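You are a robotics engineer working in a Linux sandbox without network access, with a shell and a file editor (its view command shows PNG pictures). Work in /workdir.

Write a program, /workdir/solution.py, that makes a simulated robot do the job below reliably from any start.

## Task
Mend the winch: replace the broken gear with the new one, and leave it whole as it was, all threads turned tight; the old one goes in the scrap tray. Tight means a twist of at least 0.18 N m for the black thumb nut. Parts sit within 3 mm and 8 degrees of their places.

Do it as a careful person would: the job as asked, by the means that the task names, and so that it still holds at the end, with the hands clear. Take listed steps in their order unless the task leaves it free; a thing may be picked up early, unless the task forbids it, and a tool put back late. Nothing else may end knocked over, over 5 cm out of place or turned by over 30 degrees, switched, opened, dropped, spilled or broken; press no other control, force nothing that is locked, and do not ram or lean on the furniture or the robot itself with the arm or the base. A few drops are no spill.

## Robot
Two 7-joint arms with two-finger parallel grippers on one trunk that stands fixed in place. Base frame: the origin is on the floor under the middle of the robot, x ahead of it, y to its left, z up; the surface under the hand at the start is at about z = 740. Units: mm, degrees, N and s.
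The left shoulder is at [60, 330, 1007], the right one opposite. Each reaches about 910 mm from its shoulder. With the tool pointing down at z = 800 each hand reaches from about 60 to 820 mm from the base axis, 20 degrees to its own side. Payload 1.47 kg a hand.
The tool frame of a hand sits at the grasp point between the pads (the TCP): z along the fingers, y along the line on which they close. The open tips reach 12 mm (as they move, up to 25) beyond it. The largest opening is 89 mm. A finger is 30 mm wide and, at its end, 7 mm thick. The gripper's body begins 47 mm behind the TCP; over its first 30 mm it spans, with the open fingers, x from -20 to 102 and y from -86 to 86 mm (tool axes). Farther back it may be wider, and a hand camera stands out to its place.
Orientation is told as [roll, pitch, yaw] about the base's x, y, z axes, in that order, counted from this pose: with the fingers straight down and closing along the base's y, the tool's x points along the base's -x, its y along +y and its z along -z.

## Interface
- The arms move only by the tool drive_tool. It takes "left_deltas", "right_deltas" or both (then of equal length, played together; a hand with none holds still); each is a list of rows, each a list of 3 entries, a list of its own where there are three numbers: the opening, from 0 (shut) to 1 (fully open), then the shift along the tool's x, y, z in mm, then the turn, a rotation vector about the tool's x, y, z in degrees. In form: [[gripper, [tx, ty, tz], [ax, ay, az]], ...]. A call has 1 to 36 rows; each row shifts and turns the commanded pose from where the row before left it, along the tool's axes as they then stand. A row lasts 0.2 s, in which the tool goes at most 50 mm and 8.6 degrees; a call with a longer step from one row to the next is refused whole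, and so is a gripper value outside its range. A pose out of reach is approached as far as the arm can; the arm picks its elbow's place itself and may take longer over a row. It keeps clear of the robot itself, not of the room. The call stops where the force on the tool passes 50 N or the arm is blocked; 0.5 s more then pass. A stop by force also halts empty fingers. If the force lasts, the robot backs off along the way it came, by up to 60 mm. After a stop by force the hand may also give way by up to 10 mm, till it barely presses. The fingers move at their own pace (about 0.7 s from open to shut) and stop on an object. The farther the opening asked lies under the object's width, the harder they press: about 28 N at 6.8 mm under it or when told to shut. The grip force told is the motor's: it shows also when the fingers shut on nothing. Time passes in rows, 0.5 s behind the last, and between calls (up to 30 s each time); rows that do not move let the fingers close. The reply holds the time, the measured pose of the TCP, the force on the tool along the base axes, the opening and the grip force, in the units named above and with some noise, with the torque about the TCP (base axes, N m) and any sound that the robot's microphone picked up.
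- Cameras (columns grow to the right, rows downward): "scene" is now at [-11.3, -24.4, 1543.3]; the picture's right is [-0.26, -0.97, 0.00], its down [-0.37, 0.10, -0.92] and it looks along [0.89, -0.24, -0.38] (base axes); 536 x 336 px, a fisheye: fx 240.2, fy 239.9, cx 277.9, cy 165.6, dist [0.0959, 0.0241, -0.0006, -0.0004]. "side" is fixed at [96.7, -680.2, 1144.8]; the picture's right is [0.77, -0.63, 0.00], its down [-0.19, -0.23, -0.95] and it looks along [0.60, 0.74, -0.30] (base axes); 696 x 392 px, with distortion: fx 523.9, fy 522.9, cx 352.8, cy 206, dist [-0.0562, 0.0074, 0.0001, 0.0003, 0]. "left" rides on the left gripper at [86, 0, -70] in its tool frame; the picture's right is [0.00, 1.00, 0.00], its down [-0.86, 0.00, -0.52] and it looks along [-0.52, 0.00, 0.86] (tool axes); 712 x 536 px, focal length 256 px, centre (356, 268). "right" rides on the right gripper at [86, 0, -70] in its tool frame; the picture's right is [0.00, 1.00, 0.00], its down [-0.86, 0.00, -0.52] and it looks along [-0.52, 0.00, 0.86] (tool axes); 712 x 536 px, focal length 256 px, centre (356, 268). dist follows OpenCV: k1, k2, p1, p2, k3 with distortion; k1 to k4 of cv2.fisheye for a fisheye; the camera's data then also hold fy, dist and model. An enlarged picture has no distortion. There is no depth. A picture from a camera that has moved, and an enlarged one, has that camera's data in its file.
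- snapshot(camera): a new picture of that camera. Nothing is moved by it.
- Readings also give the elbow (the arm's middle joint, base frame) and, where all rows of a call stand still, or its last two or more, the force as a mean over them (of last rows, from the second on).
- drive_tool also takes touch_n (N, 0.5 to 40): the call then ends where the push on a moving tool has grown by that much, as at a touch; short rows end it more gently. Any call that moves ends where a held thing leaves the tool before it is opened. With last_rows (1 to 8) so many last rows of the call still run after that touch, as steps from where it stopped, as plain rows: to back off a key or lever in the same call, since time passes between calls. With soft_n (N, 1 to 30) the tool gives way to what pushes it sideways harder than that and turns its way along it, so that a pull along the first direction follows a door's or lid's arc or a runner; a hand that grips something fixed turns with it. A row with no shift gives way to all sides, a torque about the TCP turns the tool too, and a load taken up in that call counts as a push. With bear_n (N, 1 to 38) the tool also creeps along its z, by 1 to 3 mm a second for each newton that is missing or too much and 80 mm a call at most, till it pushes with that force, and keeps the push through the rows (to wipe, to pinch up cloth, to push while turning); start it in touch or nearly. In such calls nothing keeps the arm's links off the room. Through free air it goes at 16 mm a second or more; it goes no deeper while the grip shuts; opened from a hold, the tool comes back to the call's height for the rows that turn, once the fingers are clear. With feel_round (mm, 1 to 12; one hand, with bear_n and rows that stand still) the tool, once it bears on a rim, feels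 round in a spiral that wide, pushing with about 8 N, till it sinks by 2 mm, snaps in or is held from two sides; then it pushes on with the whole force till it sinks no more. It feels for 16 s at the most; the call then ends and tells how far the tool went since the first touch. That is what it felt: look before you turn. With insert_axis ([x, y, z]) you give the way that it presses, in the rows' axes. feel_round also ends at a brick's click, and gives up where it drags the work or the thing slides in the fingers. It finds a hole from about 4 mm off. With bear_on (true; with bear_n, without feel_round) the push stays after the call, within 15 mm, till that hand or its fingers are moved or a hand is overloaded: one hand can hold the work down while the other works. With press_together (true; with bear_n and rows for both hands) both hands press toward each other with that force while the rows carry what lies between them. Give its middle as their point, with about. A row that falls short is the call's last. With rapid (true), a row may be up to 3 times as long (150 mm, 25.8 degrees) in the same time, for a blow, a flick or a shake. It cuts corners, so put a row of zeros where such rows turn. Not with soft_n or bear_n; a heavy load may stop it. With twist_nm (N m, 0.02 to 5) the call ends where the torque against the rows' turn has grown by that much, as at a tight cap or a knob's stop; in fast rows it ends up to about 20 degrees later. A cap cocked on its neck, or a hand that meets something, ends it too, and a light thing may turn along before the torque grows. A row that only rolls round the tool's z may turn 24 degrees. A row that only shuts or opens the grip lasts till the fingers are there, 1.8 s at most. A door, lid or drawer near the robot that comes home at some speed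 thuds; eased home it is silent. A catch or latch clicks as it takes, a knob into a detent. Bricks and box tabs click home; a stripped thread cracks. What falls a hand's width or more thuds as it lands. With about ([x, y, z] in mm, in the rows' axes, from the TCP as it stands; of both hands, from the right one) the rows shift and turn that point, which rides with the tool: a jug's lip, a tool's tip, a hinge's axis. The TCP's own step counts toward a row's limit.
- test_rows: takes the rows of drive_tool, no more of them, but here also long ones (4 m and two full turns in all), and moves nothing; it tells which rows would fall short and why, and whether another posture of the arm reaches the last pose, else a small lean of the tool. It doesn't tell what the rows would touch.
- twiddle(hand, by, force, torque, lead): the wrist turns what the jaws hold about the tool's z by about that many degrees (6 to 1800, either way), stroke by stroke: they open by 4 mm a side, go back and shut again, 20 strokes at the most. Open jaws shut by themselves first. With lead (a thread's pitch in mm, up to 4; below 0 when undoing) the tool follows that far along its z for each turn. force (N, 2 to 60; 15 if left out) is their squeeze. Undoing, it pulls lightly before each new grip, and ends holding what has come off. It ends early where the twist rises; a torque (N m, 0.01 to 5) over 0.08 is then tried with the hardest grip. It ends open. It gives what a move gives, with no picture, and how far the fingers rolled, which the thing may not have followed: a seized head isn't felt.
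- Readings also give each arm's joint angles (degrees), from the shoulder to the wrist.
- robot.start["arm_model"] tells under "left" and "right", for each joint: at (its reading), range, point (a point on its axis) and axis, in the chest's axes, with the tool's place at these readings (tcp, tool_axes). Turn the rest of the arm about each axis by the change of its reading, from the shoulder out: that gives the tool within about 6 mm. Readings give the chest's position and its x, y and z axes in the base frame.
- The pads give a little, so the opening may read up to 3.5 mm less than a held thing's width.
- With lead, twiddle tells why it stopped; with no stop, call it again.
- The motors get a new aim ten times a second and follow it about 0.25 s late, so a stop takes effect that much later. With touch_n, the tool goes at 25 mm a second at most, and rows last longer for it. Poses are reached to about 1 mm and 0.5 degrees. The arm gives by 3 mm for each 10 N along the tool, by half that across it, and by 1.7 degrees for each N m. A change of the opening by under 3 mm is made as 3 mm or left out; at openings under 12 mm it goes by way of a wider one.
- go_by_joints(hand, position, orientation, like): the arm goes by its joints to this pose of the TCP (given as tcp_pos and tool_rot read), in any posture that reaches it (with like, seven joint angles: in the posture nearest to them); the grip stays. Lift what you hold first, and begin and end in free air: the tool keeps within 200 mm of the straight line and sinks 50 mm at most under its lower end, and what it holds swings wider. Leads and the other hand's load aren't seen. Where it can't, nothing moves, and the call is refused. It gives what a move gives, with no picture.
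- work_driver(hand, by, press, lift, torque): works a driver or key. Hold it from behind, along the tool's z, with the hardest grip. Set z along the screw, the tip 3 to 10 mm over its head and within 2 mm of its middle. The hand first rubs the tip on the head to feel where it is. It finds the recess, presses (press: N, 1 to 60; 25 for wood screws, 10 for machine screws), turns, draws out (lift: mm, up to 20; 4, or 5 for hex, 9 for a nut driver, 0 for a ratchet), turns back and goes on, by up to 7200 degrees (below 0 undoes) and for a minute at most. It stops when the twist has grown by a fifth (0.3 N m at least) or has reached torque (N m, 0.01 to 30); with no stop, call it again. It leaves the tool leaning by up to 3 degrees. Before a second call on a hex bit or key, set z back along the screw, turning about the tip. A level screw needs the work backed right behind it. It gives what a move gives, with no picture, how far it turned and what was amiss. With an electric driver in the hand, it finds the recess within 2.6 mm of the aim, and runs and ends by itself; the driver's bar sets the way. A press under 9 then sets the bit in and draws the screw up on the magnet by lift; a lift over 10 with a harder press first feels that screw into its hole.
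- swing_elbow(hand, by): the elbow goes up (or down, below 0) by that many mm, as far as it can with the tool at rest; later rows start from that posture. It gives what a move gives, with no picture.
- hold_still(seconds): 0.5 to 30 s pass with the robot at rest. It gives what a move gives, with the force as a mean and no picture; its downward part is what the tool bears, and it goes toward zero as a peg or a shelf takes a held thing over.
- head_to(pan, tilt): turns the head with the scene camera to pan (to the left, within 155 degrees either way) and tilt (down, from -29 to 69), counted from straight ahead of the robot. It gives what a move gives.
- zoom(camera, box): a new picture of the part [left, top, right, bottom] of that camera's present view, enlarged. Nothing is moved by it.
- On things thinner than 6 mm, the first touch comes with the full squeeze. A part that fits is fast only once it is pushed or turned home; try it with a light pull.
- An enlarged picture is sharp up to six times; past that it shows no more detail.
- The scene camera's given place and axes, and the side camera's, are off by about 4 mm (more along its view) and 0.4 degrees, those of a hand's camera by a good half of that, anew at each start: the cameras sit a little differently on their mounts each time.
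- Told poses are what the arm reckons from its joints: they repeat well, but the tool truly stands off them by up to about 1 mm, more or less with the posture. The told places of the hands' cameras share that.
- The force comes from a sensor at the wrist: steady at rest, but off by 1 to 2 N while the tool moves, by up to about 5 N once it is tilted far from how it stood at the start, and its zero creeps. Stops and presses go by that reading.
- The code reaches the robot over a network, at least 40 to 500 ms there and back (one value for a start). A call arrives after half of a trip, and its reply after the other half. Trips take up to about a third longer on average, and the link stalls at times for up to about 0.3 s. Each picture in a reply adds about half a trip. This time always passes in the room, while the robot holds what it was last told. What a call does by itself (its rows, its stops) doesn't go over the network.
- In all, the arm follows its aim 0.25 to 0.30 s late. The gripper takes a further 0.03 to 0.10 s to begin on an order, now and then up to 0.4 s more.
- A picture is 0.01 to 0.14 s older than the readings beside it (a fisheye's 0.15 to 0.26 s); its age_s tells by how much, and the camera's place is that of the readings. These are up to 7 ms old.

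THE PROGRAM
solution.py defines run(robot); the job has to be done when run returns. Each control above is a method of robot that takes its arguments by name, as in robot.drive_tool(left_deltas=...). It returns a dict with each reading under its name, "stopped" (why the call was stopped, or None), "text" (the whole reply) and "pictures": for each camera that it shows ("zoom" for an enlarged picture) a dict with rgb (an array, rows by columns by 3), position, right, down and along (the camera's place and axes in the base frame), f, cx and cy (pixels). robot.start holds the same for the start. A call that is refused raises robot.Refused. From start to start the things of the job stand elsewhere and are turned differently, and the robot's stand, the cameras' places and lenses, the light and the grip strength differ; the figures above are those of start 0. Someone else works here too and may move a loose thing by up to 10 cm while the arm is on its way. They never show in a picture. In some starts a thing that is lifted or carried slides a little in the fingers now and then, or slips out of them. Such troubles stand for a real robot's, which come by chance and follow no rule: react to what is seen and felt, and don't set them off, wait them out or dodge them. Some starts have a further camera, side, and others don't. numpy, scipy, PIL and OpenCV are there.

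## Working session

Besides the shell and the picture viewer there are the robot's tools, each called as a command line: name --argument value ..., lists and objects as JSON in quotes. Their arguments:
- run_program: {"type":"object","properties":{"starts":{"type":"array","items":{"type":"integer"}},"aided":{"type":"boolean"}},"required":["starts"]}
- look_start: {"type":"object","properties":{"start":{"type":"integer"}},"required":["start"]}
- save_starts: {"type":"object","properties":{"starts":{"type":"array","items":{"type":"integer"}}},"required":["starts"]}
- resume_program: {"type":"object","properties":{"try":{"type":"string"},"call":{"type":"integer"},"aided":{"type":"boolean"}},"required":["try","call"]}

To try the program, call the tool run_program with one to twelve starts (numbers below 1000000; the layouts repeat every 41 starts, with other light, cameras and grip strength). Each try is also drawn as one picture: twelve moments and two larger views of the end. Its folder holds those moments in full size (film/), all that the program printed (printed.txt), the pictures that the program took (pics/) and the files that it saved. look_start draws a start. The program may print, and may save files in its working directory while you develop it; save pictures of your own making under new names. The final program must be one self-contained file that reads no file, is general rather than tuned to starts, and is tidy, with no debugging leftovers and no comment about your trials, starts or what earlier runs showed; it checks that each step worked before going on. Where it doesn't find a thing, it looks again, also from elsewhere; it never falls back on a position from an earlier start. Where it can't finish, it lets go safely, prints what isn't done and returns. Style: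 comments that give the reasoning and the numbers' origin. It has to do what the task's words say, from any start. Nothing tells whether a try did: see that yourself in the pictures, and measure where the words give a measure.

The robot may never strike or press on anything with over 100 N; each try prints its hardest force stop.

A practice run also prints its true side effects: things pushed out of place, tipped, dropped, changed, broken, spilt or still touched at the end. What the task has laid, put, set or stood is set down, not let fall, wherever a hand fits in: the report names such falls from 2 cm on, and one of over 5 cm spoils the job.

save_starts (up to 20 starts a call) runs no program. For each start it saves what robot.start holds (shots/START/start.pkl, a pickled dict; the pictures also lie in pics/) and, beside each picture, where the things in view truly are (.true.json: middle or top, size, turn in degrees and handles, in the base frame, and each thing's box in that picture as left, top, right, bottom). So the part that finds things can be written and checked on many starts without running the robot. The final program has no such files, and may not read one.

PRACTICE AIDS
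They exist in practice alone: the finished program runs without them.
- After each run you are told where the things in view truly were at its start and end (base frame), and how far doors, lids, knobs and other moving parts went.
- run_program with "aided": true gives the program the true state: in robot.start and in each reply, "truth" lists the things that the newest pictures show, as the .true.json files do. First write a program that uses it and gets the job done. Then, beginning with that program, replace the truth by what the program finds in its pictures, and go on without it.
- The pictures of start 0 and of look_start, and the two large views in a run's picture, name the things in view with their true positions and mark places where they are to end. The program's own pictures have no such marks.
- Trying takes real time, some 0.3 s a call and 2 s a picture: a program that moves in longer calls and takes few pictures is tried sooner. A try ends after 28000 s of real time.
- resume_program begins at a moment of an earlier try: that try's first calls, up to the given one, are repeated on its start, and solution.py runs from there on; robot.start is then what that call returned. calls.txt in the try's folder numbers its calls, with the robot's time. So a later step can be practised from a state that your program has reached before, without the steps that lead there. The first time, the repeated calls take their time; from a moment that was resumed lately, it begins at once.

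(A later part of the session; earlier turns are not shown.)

```bash
cd /workdir; cat src/f_job.py; ls dev; cat dev/build.sh dev/x_drop.py dev/x_flip.py dev/ed.py dev/proxy.py
```

```text
# ------------------------------------------------------------------------------------------
# The job
# ------------------------------------------------------------------------------------------

ATTEMPTS = 12  # at one step
HOVER = 80.0  # an open hand looks at a part from this far over its grip
STROKE_LEAD = THREAD_PITCH * STROKE / 360


class DeadEnd(Exception):
    """Trying again won't help."""


class Job:
    def __init__(self, robot):
        self.robot, self.bench = robot, Bench()
        self.hands = [Hand(robot, "left"), Hand(robot, "right")]
        self.hand = self.hands[0]  # the one at work
        self.parked = set()

    # Getting about

    def park(self, hand):
        """High up at its own side; nearer to the shoulder the elbow would swing out."""
        if hand not in self.parked:
            hand.travel(*self.bench.way(hand.tool, hand.upright((480, 350 * hand.side, 1130))))
            self.parked.add(hand)

    def go(self, hand, target):
        """Takes a hand that is clear of the work to the target, with the other out of the way."""
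        for other in self.hands:
            if other is not hand:
                self.park(other)
        self.hand = hand
        self.parked.discard(hand)
        hand.raise_elbow()
        hand.travel(*self.bench.way(hand.tool, target))
        hand.raise_elbow()

    def withdraw(self, hand):
        """Straight up till the open fingers are off the part, then on to where the camera sees it."""
        hand.feel(raised(hand.tool, 25), force=20)
        hand.travel(hand.within_reach(raised(hand.tool, HOVER - 25)))

    def look(self, enlarged=True):
        views = self.bench.mask(self.hand.look(enlarged))
        if norm((self.hand.tool - self.bench.winch)[:2, 3]) < 100:
            self.bench.see_winch(views)
        return views

    # Finding things

    def overviews(self):
        """Pictures of the whole table: those of the start, then others from high up."""
        for hand in self.hands:
            yield hand.view(self.robot.start["pictures"][hand.name])
        for hand in self.hands:
            for x, y in ((520, 60), (480, 330), (360, 120)):
                self.go(hand, hand.upright((x, y * hand.side, 1070)))
                yield hand.look(enlarged=False)[0]

    def calibrate(self, hand):
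        """Finds how the camera truly sits on the hand, from the winch seen at three winds.

        An error of the mount turns with the wrist while the winch stays, which tells them apart.
        """
        bench, views = self.bench, []
        for wind in (EASY_WIND, 95, 150):
            self.go(hand, bench.lookout(hand, apply(bench.winch, BOARD.middle) - (30, 0, 0), wind))
            views += hand.look(enlarged=False)
        pairs = [(view, shape) for view in views for shape in (BOARD, PLATE)]

        def place(x):
            mount, winch = nudged(TOLD_MOUNT, x[:6]), nudged(bench.winch, x[6:])
            return [inv(view.tool @ mount) @ raised(winch, PLATE_SEAT * (shape is PLATE))
                    for view, shape in pairs]

        # The mount's spread is the one that the robot's description gives.
        x, share = adjust(pairs, place, (3, 3, 3, 0.3, 0.3, 0.3, 10, 10, 0, 0, 0, 3), (15, 8, 4, 2, 1, 1))
        if share > GOOD_SHARE:
            hand.mount, winch = nudged(TOLD_MOUNT, x[:6]), nudged(bench.winch, x[6:])
            bench.winch = raised(hole_end(views, raised(winch, PLATE_SEAT)), -PLATE_SEAT)
        return share > GOOD_SHARE

    def survey(self):
        bench = self.bench
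        for view in self.overviews():
            guesses = [raised(T, -PLATE_SEAT) for T in guesses_from([view], PLATE, TABLE + PLATE_SEAT)]
            share, winch = best_fit(BOARD, guesses, [view], (30, 30, 0, 0, 0, 10), (30, 15, 8, 4, 2))
            if share > 0.45:  # less than later on, since the camera isn't calibrated yet
                bench.winch = winch
                if all(self.calibrate(hand) for hand in self.hands):
                    break
        else:
            raise DeadEnd("the winch wasn't found")
        views = [hand.view(self.robot.start["pictures"][hand.name]) for hand in self.hands]
        bench.see_leaflet(views)
        bench.mask(views)
        bench.where.update({part: bench.seat(part) for part in (OLD_GEAR, PLATE, NUT)})
        for shape in (TRAY, NEW_GEAR):
            if not bench.see_on_table(shape, views):
                self.search(shape, bench.winch[:3, 3])

    def search(self, shape, point):
        """Looks for the tray or a part, first round the point, then all over the table."""
        bench = self.bench
        others = bench.winch[:3, 3] + grid((-220, -40, 120), (-340, -170, 0, 170, 340), (0,))
        for point in [point, *sorted(others, key=lambda other: norm((other - point)[:2]))]:
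            hand = min(self.hands, key=lambda hand: norm(point - hand.shoulder) - 60 * (hand is self.hand))
            views = []
            for wind in (EASY_WIND, 110):
                self.go(hand, bench.lookout(hand, point, wind))
                views += self.look(enlarged=False)
            if bench.see_on_table(TRAY, views) if shape is TRAY else bench.see_anywhere(shape, views, point):
                return
        raise DeadEnd(f"the {'scrap tray' if shape is TRAY else shape.name} wasn't found")

    def see_tray(self, views):
        if not self.bench.see_on_table(TRAY, views[:1]):
            raise Mishap("the scrap tray isn't where it was")

    # Taking a part

    def approach(self, hand, part, grasp):
        """Brings the open fingers round the part, and makes sure that it is still there."""
        bench = self.bench
        hold = inv(bench.where[part]) @ grasp

        def aim_anew(see_part):
            views = self.look()
            if see_part:
                bench.see_again(part, views)
            T = bench.where[part]
            # A round part is gripped at the planned wind, however its teeth are found to stand.
            return (T @ spin(turn_between(T @ hold, grasp) @ hold[2, :3]) if part.round else T) @ hold

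        hand.span, hand.by_rim = part.span(bench.where[part]), has_turned_over(bench.where[part])
        hand.open()
        if hand.by_rim:  # the wrist is wound before it leans, or it would flip over
            self.go(hand, bench.lookout(hand, grasp[:3, 3], hand.wind(grasp)))
        self.go(hand, hand.within_reach(raised(grasp, HOVER)))
        grasp = aim_anew(see_part=True)
        hand.travel(raised(grasp, 25))
        touched = hand.feel(grasp)  # at the very end, that is the table: stay 1 mm higher then
        if touched and (hand.tool - grasp)[2, 3] > 5:
            raise Mishap(f"the fingers met something on their way to the {part.name}")
        grasp = raised(aim_anew(see_part=not bench.on_stud(bench.where[part])), 1.0 * touched)
        if norm((grasp - hand.tool)[:2, 3]) > 3 or hand.feel(grasp):
            raise Mishap(f"the {part.name} isn't between the fingers")

    def take(self, hand, part, grasp):
        bench = self.bench
        self.approach(hand, part, grasp)
        hand.hold = inv(bench.where[part]) @ hand.tool
        if part is NUT and bench.on_stud(bench.where[NUT]):
            self.unscrew(hand)
        else:
            hand.close()
        hand.held = part
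        del bench.where[part]

    def lift(self, hand):
        part, start = hand.held, hand.tool
        if hand.feel(self.bench.lifted(part, start @ inv(hand.hold)) @ hand.hold, force=12):
            hand.feel(start)
            hand.held, self.bench.where[part] = None, start @ inv(hand.hold)
            raise Mishap(f"the {part.name} doesn't come away")

    def carry(self, hand, place):
        """Lifts the held part and takes it over the place."""
        bench, part = self.bench, hand.held
        self.lift(hand)
        goal = bench.easiest(hand, part, bench.goals(part, place), hand.hold)[1]
        self.go(hand, bench.lifted(part, goal) @ hand.hold)

    # Putting it somewhere

    def line_up(self, hand, place):
        """Looks at the part in the fingers, where it may have slid, and at the place.

        Gives the part's pose at the place that takes the least turn.
        """
        bench, part, views = self.bench, hand.held, self.look()
        # Between black fingers so little of the nut's outline shows that only its height is told.
        spread = (0.3, 0.3, 3, 0, 0, 0) if part is NUT else (3,) * 6
        share, T = best_fit(part, [hand.tool @ inv(hand.hold)], views, spread)
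        if share > FAIR_SHARE:
            hand.hold = inv(T) @ hand.tool
        elif place != "table":
            raise Mishap(f"the {part.name} can't be made out in the fingers")
        if place == "tray":
            self.see_tray(views)
        elif place == "winch" and part.teeth:
            bench.see_mesh(views)
        goal = min(bench.goals(part, place), key=lambda T: norm(turn_between(hand.tool, T @ hand.hold)))
        if place != "table" and bench.cost(hand, part, goal, hand.hold) > INFEASIBLE:
            raise Mishap(f"the {part.name} sits askew in the fingers")
        return goal

    def lower(self, hand, goal):
        """Lowers the held part till it touches; gives how far it then is over the goal."""
        height = (goal @ hand.hold)[2, 3]
        for step in (2.5, 1.0):  # the arm may back off from the first touch by a row's length
            hand.feel(raised(hand.tool, height - 4 - hand.tool[2, 3]), force=4, step=step)
            gap = hand.measured()[2, 3] - height
            if gap < 1.5:
                break
        return gap

    def release(self, hand, goal):
        self.bench.where[hand.held], hand.held = goal, None
        hand.open()
        self.withdraw(hand)

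    def set_down(self, hand, place):
        bench, part = self.bench, hand.held
        if hand.by_rim:
            self.lift(hand)
            goal = bench.tipped(hand, part, hand.hold)[1]
        else:
            self.carry(hand, place)
            goal = self.line_up(hand, place)
        self.go(hand, bench.lifted(part, goal) @ hand.hold)
        touched = hand.feel(raised(goal, 10) @ hand.hold, force=4)
        if (touched or self.lower(hand, goal) > 6) and place == "tray":
            raise Mishap(f"the {part.name} touched before it was in the tray")
        self.release(hand, goal)

    def put_on(self, hand):
        """Slips the held part over the stud, down to its seat; the nut, into its thread."""
        part = hand.held
        for _ in range(3):
            self.carry(hand, "winch")
            if part is NUT:  # once the thread has taken, the nut may only be turned in
                hand.roll(hand.stroke[0])
            # Both corrections are made on the way down, so that no joint has to reverse.
            for height in (STUD_TOP + 6, STUD_TOP + 2):
                goal = self.line_up(hand, "winch")
                hand.feel(raised(goal, TABLE + height - goal[2, 3]) @ hand.hold, force=4)
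            if self.sink(hand, goal) and (part is not NUT or self.start_thread(hand)):
                self.release(hand, goal)
                return
        raise Mishap(f"the {part.name} doesn't go onto the stud")

    def sink(self, hand, goal):
        """Lowers the held part to the goal, and works it past whatever stops it early."""
        part, seated = hand.held, 2.0
        # Teeth stop a gear 8 mm over its seat, the pins stop the plate 9 mm over it. Whatever
        # stops a part higher up is the top of the stud or the ledge on its shaft.
        on_shaft = seated if part is NUT else 12.0
        gap = self.lower(hand, goal)
        for _ in range(2):
            if gap > on_shaft:
                hand.feel_for_hole()
                gap = self.lower(hand, goal)
        play = 2.5 if part.teeth else 0.4  # the turn that teeth or pins allow for
        for steps in (1, -2, 3, -4, 5, -6):
            if seated < gap <= on_shaft:
                hand.feel(raised(hand.tool, 1), force=12)
                hand.feel(self.bench.winch @ spin(steps * play) @ inv(self.bench.winch) @ hand.tool)
                gap = self.lower(hand, goal)
        return gap <= seated

    # The nut

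    def comes_away(self, hand):
        """Pulls lightly at what the fingers hold, and goes back if it is fast."""
        start = hand.tool
        if not hand.feel(raised(start, 5), force=3, step=1):
            return True
        hand.travel(start)
        return False

    def unscrew(self, hand):
        end, begin = hand.stroke
        to_go = TABLE + THREAD_START - self.bench.where[NUT][2, 3]
        while to_go > -3:
            hand.open()
            hand.roll(begin)
            hand.close()
            hand.roll(end, THREAD_PITCH)
            to_go -= STROKE_LEAD
            if to_go < 1.5 and self.comes_away(hand):
                return
        raise Mishap("the thumb nut hasn't come off")

    def start_thread(self, hand):
        """Turns the nut in under a light push; tells whether its thread has taken."""
        hand.travel(raised(hand.tool, -1))
        hand.roll(hand.stroke[1], THREAD_PITCH)
        return not self.comes_away(hand)

    def screw_tight(self):
        bench = self.bench
        if not bench.on_stud(bench.where[NUT]):
            self.bring(NUT, "winch")
        plan = bench.plan(self.hands, NUT, "winch")
        if plan is None:
            raise Mishap("no hand can get at the thumb nut")
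        hand, grasp = plan
        self.approach(hand, NUT, grasp)
        begin, end = hand.stroke
        to_go = bench.where[NUT][2, 3] - TABLE - NUT_SEAT
        stopped = False
        while to_go > -1.5 and not stopped:
            hand.roll(begin)
            hand.close()
            stopped = hand.roll(end, THREAD_PITCH, twist_nm=0.12)
            hand.open()
            to_go -= STROKE_LEAD
        hand.roll(np.mean(hand.stroke))
        # 0.18 N m is asked for. The pads slip at about 0.45, and sooner if the grip is weak.
        tight = hand.tighten(0.3) or hand.tighten(0.24)
        hand.open()
        self.withdraw(hand)
        bench.where[NUT] = bench.seat(NUT)
        views = self.look()
        for part in (NUT, PLATE):
            bench.see_again(part, views)
            if abs(bench.where[part][2, 3] - bench.seat(part)[2, 3]) > 2:
                raise Mishap(f"the {part.name} isn't down on its seat")
        return tight

    # The steps

    def drag(self, part):
        """Draws a part that the fingers can't get round into the open, by pressing on its top."""
        plan = self.bench.plan_drag(self.hands, part)
        if plan is None:
            raise Mishap(f"no hand can get at the {part.name}")
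        hand, tool, shift = plan
        hand.grip(0)
        self.go(hand, hand.within_reach(raised(tool, HOVER)))
        hand.travel(raised(tool, 25))
        if hand.feel(raised(tool, -5), force=3, step=2.5):
            hand.follow(hand.line(hand.tool, pose(shift) @ hand.tool, 4), bear_n=4)
        self.withdraw(hand)
        hand.open()
        self.search(part, tool[:3, 3])

    def move(self, part, place):
        """Takes the part to the place, or a step towards that, and looks at it there."""
        bench = self.bench
        # A part that lies awkwardly goes to the free table first, where any grip will do.
        plan = bench.plan(self.hands, part, place)
        if plan is None:
            plan, place = bench.plan(self.hands, part, "table"), "table"
        if plan is None:
            return self.drag(part)
        hand, grasp = plan
        self.take(hand, part, grasp)
        if place == "winch":
            self.put_on(hand)
        else:
            self.set_down(hand, place)
        if hand.by_rim:
            return self.search(part, hand.tool[:3, 3])
        views = self.look()
        if place == "tray":
            self.see_tray(views)
        bench.see_again(part, views)

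    def let_go(self):
        """Lays down what the working hand still holds, and takes it clear of the work."""
        hand = self.hand
        if hand.held:
            self.set_down(hand, "table")
        else:
            hand.grip(hand.opening or min(hand.width + PLAY, OPEN))
            self.withdraw(hand)

    def persist(self, part, attempt):
        """Makes attempts till one says that it is done. After a mishap the part is sought anew."""
        lost = False
        for _ in range(ATTEMPTS):
            try:
                if lost:
                    self.let_go()
                    # A part without a known place has fallen from the hand.
                    self.search(part, self.bench.where.get(part, self.hand.tool)[:3, 3])
                    if part is OLD_GEAR:
                        self.search(TRAY, self.bench.where[TRAY][:3, 3])
                    lost = False
                if attempt():
                    return
            except Mishap as mishap:
                print(f"Trying again: {mishap}.")
                lost = True
        raise DeadEnd(f"{ATTEMPTS} attempts with the {part.name} have failed")

    def bring(self, part, place):
        def attempt():
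            if not self.bench.is_at(part, place):
                self.move(part, place)
            return self.bench.is_at(part, place)

        self.persist(part, attempt)

    def steps(self):
        return [("find the winch, the new gear and the scrap tray", self.survey),
                ("take the thumb nut off", lambda: self.bring(NUT, "table")),
                ("take the bridge plate off", lambda: self.bring(PLATE, "table")),
                ("put the broken gear in the scrap tray", lambda: self.bring(OLD_GEAR, "tray")),
                ("fit the new gear", lambda: self.bring(NEW_GEAR, "winch")),
                ("put the bridge plate back", lambda: self.bring(PLATE, "winch")),
                ("put the thumb nut back", lambda: self.bring(NUT, "winch")),
                ("turn the thumb nut tight", lambda: self.persist(NUT, self.screw_tight)),
                ("take the hands clear", lambda: self.park(self.hand))]


def run(robot):
    job = Job(robot)
    to_do = job.steps()
    try:
        while to_do:
            to_do[0][1]()
            print(f"Done: {to_do.pop(0)[0]}.")
    except (DeadEnd, Mishap, robot.Refused) as trouble:
        print(f"Giving up: {trouble}. Not done: {'; '.join(name for name, _ in to_do)}.")
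        try:
            job.let_go()
            job.park(job.hand)
        except (Mishap, robot.Refused) as trouble:
            print(f"The hand isn't clear of the work: {trouble}.")
arm.py
build.sh
cams.py
col.py
ctx.sh
drops.py
e1.py
e2.py
ed.py
el.py
helpers.py
lib.py
lib2.py
m.png
m2.png
mont.py
mounts.pkl
proxy.py
rp.py
rs.sh
stats.py
summ.py
t1.py
t10.py
t11.py
t12.py
t13.py
t14.py
t15.py
t16.py
t2.py
t3.py
t4.py
t5.py
t6.py
t7.py
t8.py
t9.py
v0.py
vis.py
x_drop.py
x_elbow.py
x_flip.py
#!/bin/bash
# build.sh [final|dev] [extra file]
cd /workdir
cat src/*.py > dev/vis.py
if [ "$1" = final ]; then cp dev/vis.py solution.py; else cat dev/vis.py dev/proxy.py $2 > solution.py; fi
python3 -c "import ast;ast.parse(open('solution.py').read())" && wc -l solution.py
ATTEMPTS = 40
_rng = None; _budget = {}
_carry = Job.carry
def _drop_carry(self, hand, place):
    bench, part = self.bench, hand.held
    if _budget.get(part, 0) <= 0: return _carry(self, hand, place)
    self.lift(hand)
    other = place
    if place == "table" and not BOARD.distance(apply(inv(bench.winch), [hand.tool[:3, 3]]) * (1, 1, 0)) < 10:
        other = "winch"
    cost, goal = bench.easiest(hand, part, bench.goals(part, other), hand.hold)
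    if cost > 100: return _carry(self, hand, place)
    _budget[part] -= 1
    aims = [hand.tool]
    for T in bench.way(hand.tool, bench.lifted(part, goal) @ hand.hold): aims += hand.line(aims[-1], T, 5)
    near = [T for T in aims if BOARD.distance(apply(inv(bench.winch) @ T @ inv(hand.hold), [part.middle]) * (1, 1, 0)) < 35] or aims
    at = near[_rng.integers(len(near))]
    self.go(hand, at)
    LOG('DROP', part.name, 'at', apply(inv(bench.winch) @ at @ inv(hand.hold), part.middle))
    hand.held = None; hand.grip(part.width + 4); hand.grip(part.width + 4)
    hand.opening = 0
    raise Mishap('dropped on purpose')
Job.carry = _drop_carry
_search = Job.search
def _s(self, shape, point):
    _search(self, shape, point)
    T = self.bench.where[shape]
    LOG('FOUND', _NAMES[shape], apply(inv(self.bench.winch) @ T, shape.middle), 'abs', apply(T, shape.middle), 'tilt %.0f' % tilt(T), _tr(shape))
Job.search = _s
_is_at = Bench.is_at
def _ia(self, part, place):
    return _is_at(self, part, place) and not (place == "table" and _budget.get(part, 0) > 0)
Bench.is_at = _ia
_run0 = _run
def _run(robot):
    global _rng
    _rng = np.random.default_rng(int(robot.start['left_tcp_pos'][0] * 10) + SEED)
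    _budget.update({NUT: 3, PLATE: 3, OLD_GEAR: 2, NEW_GEAR: 2})
    _run0(robot)
SEED = 0
def _flip(job, part, rounds, hand):
    global has_turned_over
    bench = job.bench
    for lean in (0,) + (62,) * rounds:
        T = bench.where[part]
        yaw = heading(T[:3, 2]) if lean and 45 < tilt(T) < 170 else hand.bearing(T)
        grasp = part.by_rim(T, yaw, lean)
        LOG('FLIP', part.name, lean, _p(T))
        job.go(hand, bench.lookout(hand, grasp[:3, 3], hand.wind(grasp)))
        keep, has_turned_over = has_turned_over, lambda T: True
        try: job.take(hand, part, grasp)
        finally: has_turned_over = keep
        job.set_down(hand, "table")
        job.search(part, bench.where[part][:3, 3])
        LOG('FLIPPED', _p(bench.where[part]), _tr(part))
def _run(robot):
    job = Job(robot); job.survey(); job.bring(NUT, "table")
    hand = job.hands[int(robot.start['left_tcp_pos'][0] * 10) % 2]
    for part in (NUT, NEW_GEAR):
        try: _flip(job, part, 2, hand)
        except Mishap as m:
            LOG('FLIP FAILED', m); job.let_go(); job.search(part, job.hand.tool[:3, 3])
        job.bring(part, "table")
        LOG('RIGHTED', _p(job.bench.where[part]), _tr(part))
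        if part is NUT: job.move(NUT, "table")
    job.park(job.hand)
class Ed:
    def __init__(s,name): s.p='/workdir/src/'+name+'.py'; s.s=open(s.p).read()
    def rep(s,a,b):
        assert s.s.count(a)==1,(a,s.s.count(a)); s.s=s.s.replace(a,b); open(s.p,'w').write(s.s)
    def between(s,a,b,new):
        i=s.s.index(a); j=s.s.index(b,i); s.s=s.s[:i]+new+s.s[j:]; open(s.p,'w').write(s.s)


# ======================= DEV ONLY =======================
import time as _time, pickle as _pickle, traceback as _tb, sys as _sys
np.set_printoptions(precision=2, suppress=True, linewidth=220)
_log = None; _truth = {}; _t = [0.0]; _ncall = [0]
def LOG(*a):
    print('%6.1f' % _t[0], *a, file=_log); _log.flush()
def _p(T):
    return 'None' if T is None else '%s yaw %.1f tilt %.1f' % (T[:3, 3], heading(T[:3, 0]), tilt(T))
class _Proxy:
    def __init__(s, r): s._r = r; s.start = r.start; s.Refused = r.Refused
    def __getattr__(s, name):
        def call(**k):
            o = getattr(s._r, name)(**k); _ncall[0] += 1
            _t[0] = o.get('time_s', _t[0])
            for t in o.get('truth', []): _truth[t['name']] = t
            o.pop('truth', None)
            if name in ('snapshot', 'zoom'):
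                LOG('   #%d' % _ncall[0], name, k.get('camera')); return o
            h = k.get('hand') or ('left' if 'left_deltas' in k else 'right')
            opts = {a: (np.round(b, 2).tolist() if isinstance(b, list) else b) for a, b in k.items() if 'deltas' not in a and a != 'hand'}
            extra = [l[:110].replace("the force on the tool changed by as much as was asked", 'TOUCH') for l in o['text'].split('\n') if not l.startswith(('left', 'right', 'chest', 'head', 'time_s', 'stops so'))]
            LOG('   #%d' % _ncall[0], h[0], name[:5], len(k.get(h + '_deltas', [])), opts or '', o[h + '_tcp_pos'], o[h + '_tool_rot'], 'F', o[h + '_ft_force'], 'Tz', o[h + '_ft_torque'][2], 'w', o[h + '_grip_width'], 'q7', o[h + '_joint angles'][6], 'el', np.round(o[h + '_elbow']).astype(int).tolist(), extra or '')
            return o
        return call
_NAMES = {NUT: 'black thumb nut', PLATE: 'red bridge plate', OLD_GEAR: 'broken gear', NEW_GEAR: 'new gear', TRAY: 'scrap tray', DRUM: 'winch drum', PINION: 'motor pinion', BOARD: 'board', LEAFLET: 'leaflet'}
def _tr(shape):
    t = _truth.get(_NAMES.get(shape)); return '' if t is None else 'TRUE %s yaw %s tilt %s z %s' % (t.get('centre'), t['yaw'], t.get('tilt'), t.get('foot_top_z'))
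_best_fit, _fit, _depth = best_fit, fit, [0]
def best_fit(shape, guesses, views, spread, reaches=(8, 4, 2, 1)):
    _depth[0] += 1; r = _best_fit(shape, guesses, views, spread, reaches); _depth[0] -= 1
    if _sys._getframe(1).f_code.co_name != 'see_on_table' or r[0] > 0.45:
        LOG('  FIT', _sys._getframe(1).f_code.co_name, _NAMES[shape], 'n', len(guesses), 'share %.2f' % r[0], _p(r[1]), '' if len(guesses) != 1 else 'moved %s' % change_between(guesses[0], r[1]), _tr(shape))
    return r
def fit(shape, guess, views, spread, reaches=(8, 4, 2, 1)):
    r = _fit(shape, guess, views, spread, reaches)
    if not _depth[0]: LOG('  FIT', _NAMES[shape], 'share %.2f' % r[0], _p(r[1]))
    return r
def _trace(cls, name):
    f = getattr(cls, name)
    def g(self, *a, **k):
        show = lambda x: getattr(x, 'name', None) or (_p(x) if isinstance(x, np.ndarray) and x.shape == (4, 4) else _NAMES.get(x) if isinstance(x, Shape) else x if isinstance(x, (str, float, int, bool, np.floating, np.bool_, np.ndarray)) else [show(y) for y in x] if isinstance(x, (list, tuple)) and len(x) < 4 else '.')
        LOG('>', name, *map(show, a)); t0 = _time.process_time()
        try: r = f(self, *a, **k)
        except Exception as e:
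            if not getattr(e, '_seen', 0): LOG('!!!', name, repr(e)); e._seen = 1
            raise
        if r is not None: LOG('<', name, show(r), 'cpu %.1f' % (_time.process_time() - t0))
        if name == 'calibrate': LOG('   mount', change_between(TOLD_MOUNT, a[0].mount), 'winch', _p(self.bench.winch))
        if name == 'see_mesh': LOG('   mesh %.2f' % self.mesh)
        return r
    setattr(cls, name, g)
for _n in 'calibrate search approach carry line_up lower release set_down put_on sink comes_away unscrew start_thread screw_tight move let_go park tip_up take drag'.split():
    if hasattr(Job, _n): _trace(Job, _n)
for _n in 'plan plan_drag see_anywhere see_mesh see_on_table'.split(): _trace(Bench, _n)
_run = run
def run(robot):
    global _log
    _log = open('log.txt', 'w')
    for t in robot.start.get('truth', []): _truth[t['name']] = t
    try: _run(_Proxy(robot))
    except Exception:
        _tb.print_exc(file=_log); _tb.print_exc(file=_sys.stdout)
    LOG('END'); print('robot time', _t[0]); _log.close()
```

```bash
cd /workdir; cp -r src src_v2; dev/build.sh final; cat dev/arm.py; echo ------; cat dev/t11.py; echo -----; cat dev/t16.py; echo ----; cat dev/t15.py; cat dev/stats.py dev/rs.sh dev/ctx.sh dev/drops.py; ls; ls runs 2>/dev/null | tail -30
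```

```text
1333 solution.py
from helpers import *
st,_=start(0)
class Arm:
    def __init__(s,name,st=st):
        m=st['arm_model'][name]; s.at=np.array(m['at']); s.p=np.array(m['point'])+[0,0,1007]; s.a=np.array(m['axis']); s.q=s.at.copy()
        s.T0=np.eye(4); s.T0[:3,3]=np.array(m['tcp'])+[0,0,1007]; s.T0[:3,:3]=Rotation.from_matrix(np.array(m['tool_axes']).T).as_matrix(); s.rng=np.array(m['range'])
    def fk(s,q):
        M=np.eye(4); P=[];A=[]
        for p,a,d in zip(s.p,s.a,q-s.at):
            P.append(apply(M,p)); A.append(M[:3,:3]@a); M=M@pose(p)@pose(turn=a/norm(a)*d)@pose(-p)
        return M@s.T0,np.array(P),np.array(A)
    def step(s,T,w=np.ones(7)):
        for i in range(3):
            M,P,A=s.fk(s.q); e=change_between(M,T); e[3:]=np.radians(e[3:])
            J=np.vstack([np.cross(A,M[:3,3]-P).T,A.T])/w
            s.q=s.q+np.degrees(np.linalg.pinv(J)@e/w)
    @property
    def elbow(s): return s.fk(s.q)[1][3]
if __name__=='__main__':
    class R: start=st
    h=Hand(R,'left'); a=Arm('left'); cur=a.fk(a.q)[0]
    Y=lambda p,y: placed(spin(y)@DOWN,p)
    for Ts,obs in (([Y((531,-18,900),8),Y((617,-18,900),8)],(249,194,1192,-143)),([Y((617,-18,900),63)],(243,182,1189,-91)),([Y((617,-18,900),118)],(236,166,1182,-39)),([Y((531,-18,900),118),Y((340,330,1030),40)],(-43,512,1219,-110)),
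        ([Y((531,-11,903),90),Y((647,-11,903),90)],(259,167,1157,-69)),([Y((645,-13,851),90),Y((531,-13,851),90),Y((464,65,851),90)],(130,236,1281,-65)),([Y((338,330,1028),40)],(-36,523,1212,-108)),([Y((531,310,853),41),Y((664,310,853),41)],(268,438,1190,-114)),([Y((662,306,816),41),Y((531,306,816),41),Y((531,0,860),91),Y((548,0,860),91)],(290,324,1196,-31))):
        for T in Ts:
            for x in h.line(cur,T,10): a.step(x)
            cur=T
        print(a.elbow,a.q,obs)
------
from helpers import *
import time
class R: pass
for s in (0,2,5,9,13,17,18,23):
    st,th=start(s); r=R(); r.start=st
    job=Job(r); b=job.bench
    S=np.array(th['black thumb nut']['centre'])*[1,1,0]+[0,0,740]; b.winch=pose(S)
    vs=[h.view(st['pictures'][h.name]) for h in job.hands]
    t0=time.time(); b.see_leaflet(vs); b.mask(vs); b.where.update({p:b.seat(p) for p in(OLD_GEAR,PLATE,NUT)})
    print(s,S,b.see_on_table(TRAY,vs),b.see_on_table(NEW_GEAR,vs),b.where[NEW_GEAR][:2,3]-S[:2],round(time.time()-t0,1),[round(h.wind(h.aim)) for h in job.hands])
    for part,place in((NUT,'table'),(PLATE,'table'),(OLD_GEAR,'tray'),(NEW_GEAR,'winch'),(PLATE,'winch'),(NUT,'winch')):
        t0=time.time(); h,g=b.plan(job.hands,part,place); hold=inv(b.where[part])@g
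        c,goal=b.easiest(h,part,b.goals(part,place),hold); T=goal@hold
        print('  ',part.name,h.name,'lean %.0f'%tilt(g@DOWN),'wind %.0f %.0f'%(h.wind(g),h.wind(T)),'reach %.0f %.0f'%(h.reach(g),h.reach(T)),'cost %.1f %.1f'%(b.cost(h,part,b.where[part],hold),c),g[:3,3]-S,goal[:3,3]-S,round(time.time()-t0,1))
        b.where[part]=goal
-----
from rp import *
import vis, sys
r=Run('017_start49'); v=r.view(534); T=pose((595.29,49.69,826.03))
m=cv2.erode(v.cover(NUT.prisms,inv(v.camera)@T)&~v.hidden,np.ones((9,9)))>0
print(np.percentile(v.rgb[m],[5,25,50,75,95],axis=0).T.round(1).tolist())
old=vis.has_colour
def mk(off):
    def hc(rgb,colour):
        return old(rgb+off if colour=='black' else rgb,colour)
    return hc
res={}
for d in sorted(glob.glob('/workdir/runs/01[345]_start*'))+['/workdir/runs/017_start49']:
    r=Run(d.split('/')[-1])
    for n,sh,T,l in fits(r,'FIT (line_up|see_again) black.*tilt 0'):
        if n not in r.pic: continue
        vs=[r.view(n-1),r.view(n)]; row=[]
        for off in (0,10,20,40):
            vis.has_colour=mk(off)
            s,TT=fit(NUT,T,vs,(0.3,0.3,3,0,0,0)); row.append(s)
            if off==20: row.append(TT[2,3]-T[2,3])
        res.setdefault('line_up' in l,[]).append(row)
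for k,v in res.items():
    v=np.array(v); print(k,len(v)); print(np.percentile(v,[0,2,10,50,100],axis=0).round(2).tolist())
----
from rp import *
ims=[]
def rs(im): return cv2.resize(im,(640,480))
r=Run('017_start44')
T=pose((493.2,-52.6,740),(0,0,-11.2))
for n in (357,361):
    v=r.view(n); sh,TT=best_fit(OLD_GEAR,[T],[r.view(n-1),v],(5,5,0,0,0,10)); print(sh); ims.append(rs(drawm(v,OLD_GEAR,TT)))
    hsv=cv2.cvtColor(v.rgb,cv2.COLOR_RGB2HSV); m=v.cover(OLD_GEAR.prisms,inv(v.camera)@TT)&~v.hidden>0; print(np.percentile(hsv[m],[5,25,50,75,95],axis=0).T.round(2).tolist())
r=Run('017_start49'); v=r.view(534); ims.append(rs(drawm(v,NUT,pose((595.29,49.69,826.03)))))
r=Run('017_start25'); v=r.view(199); ims.append(rs(drawm(v,PLATE,pose((541.67,7.11,740),(0,0,2.7)))))
sheet(ims,2)
import re,sys,glob,collections,numpy as np
S=collections.defaultdict(list); low=collections.defaultdict(list); ev=collections.Counter(); el=[]
for pre in sys.argv[1:]:
  for d in sorted(glob.glob('/workdir/runs/%s_start*'%pre)):
    name=d.split('/')[-1]; cur=''; best=None; ymax=0
    for l in open(d+'/log.txt'):
        m=re.search(r'> move (.*)',l)
        if m: cur=m[1].strip()
        m=re.search(r'FIT (\w+) (.*?) n \d+ share ([\d.]+)',l)
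        if m and m[1]!='see_anywhere': S[m[1],m[2]].append((float(m[3]),name))
        m=re.search(r'FIT board share ([\d.]+)',l)
        if m: S['see_winch','board'].append((float(m[1]),name))
        m=re.search(r'< lower (\S+)',l)
        if m: low[cur].append(round(float(m[1]),1))
        if 'feel_round' in l: ev['feel_round',cur]+=1
        if '< sink False' in l or '< start_thread False' in l or '< screw_tight False' in l or '< calibrate False' in l or '< see_on_table False' in l or '< see_anywhere False' in l: print(name,cur,l.strip()[:60])
        m=re.search(r'#\d+ l .* el \[(.*?)\]',l)
        if m: ymax=max(ymax,int(m[1].split(',')[1]))
        m=re.search(r'F \[(.*?)\]',l)
        if m and np.linalg.norm(np.array(m[1].split(','),float))>9: print(name,'FORCE',re.sub(r' q7.*','',l.strip())[:170])
        if 'fingers rolled' in l: ev[re.sub(r"'fingers rolled: \S+', ",'',l[l.index("['fingers"):].strip())]+=1
    el.append(ymax)
for k,v in sorted(S.items()):
    v.sort(); print(k,len(v),'median %.2f'%v[len(v)//2][0],' '.join('%.2f(%s)'%(a,b.replace('_start','/')) for a,b in v[:4]))
for k,v in low.items(): print(k,sorted(v))
for k,v in ev.items(): print(k,v)
print('left elbow ymax',el)
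#!/bin/bash
# rs.sh prefix : short report for runs
for d in /workdir/runs/$1_start*; do echo "== $(basename $d)"; grep -h '!!!\|Traceback\|Error\|leant\|sound\|blocked' $d/log.txt | sed 's/ F \[.*el \[[^]]*\]//' | cut -c1-220; done
#!/bin/bash
# ctx.sh run before after
grep -v "see_anywhere.* share 0\.[0-4]" /workdir/runs/$1/log.txt | grep -v "snapshot\|zoom\|FIT board\|> park" | awk '/FIT see_anywhere/{n++; if(n>2) next} !/FIT see_anywhere/{n=0} {print}' | grep -B$2 -A$3 '!!!' | sed 's/ Tz \S*//; s/ q7.*el \[[^]]*\]//; s/; the commanded.*//' | cut -c1-${4:-215}
import re,sys,glob,numpy as np
for pre in sys.argv[1:]:
  for d in sorted(glob.glob('/workdir/runs/%s*'%(pre if '_' in pre else pre+'_start'))):
    name=d.split('/')[-1]; L=open(d+'/log.txt').read().split('\n'); w=None; t0=0
    for i,l in enumerate(L):
        m=re.search(r'mount .* winch \[(.*?)\]',l)
        if m: w=np.array(m[1].split(),float)
        if '> carry' in l: t0=float(l.split()[0]); what=l.split()[-1]
        if 'has left the fingers' in l:
            p=np.array(re.search(r'\[([-\d., ]+)\] \[',L[i-1])[1].split(','),float)
            for k in L[i:]:
                m=re.search(r'FIT see_a.* TRUE \[(.*?)\] yaw (\S+) tilt (\S+) z (.*)',k)
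                if m: break
            c=np.array(m[1].split(','),float)
            print('%-12s %-13s to %-5s after %4.1f hand %-18s lands %-18s yaw %6s tilt %3s'%(name,re.search("the (.*) has",l)[1],what,float(l.split()[0])-t0,(p-w).round().astype(int),(c-w).round().astype(int),m[2],m[3]))
dev
pics
runs
shots
solution.py
src
src_v1
src_v2
start0
014_start3
014_start8
014_start9
015_start10
015_start11
015_start12
015_start14
015_start15
015_start17
015_start20
015_start21
015_start24
015_start4
015_start6
015_start7
016_start0
016_start1
016_start2
017_start25
017_start28
017_start29
017_start41
017_start42
017_start43
017_start44
017_start45
017_start46
017_start47
017_start48
017_start49
```

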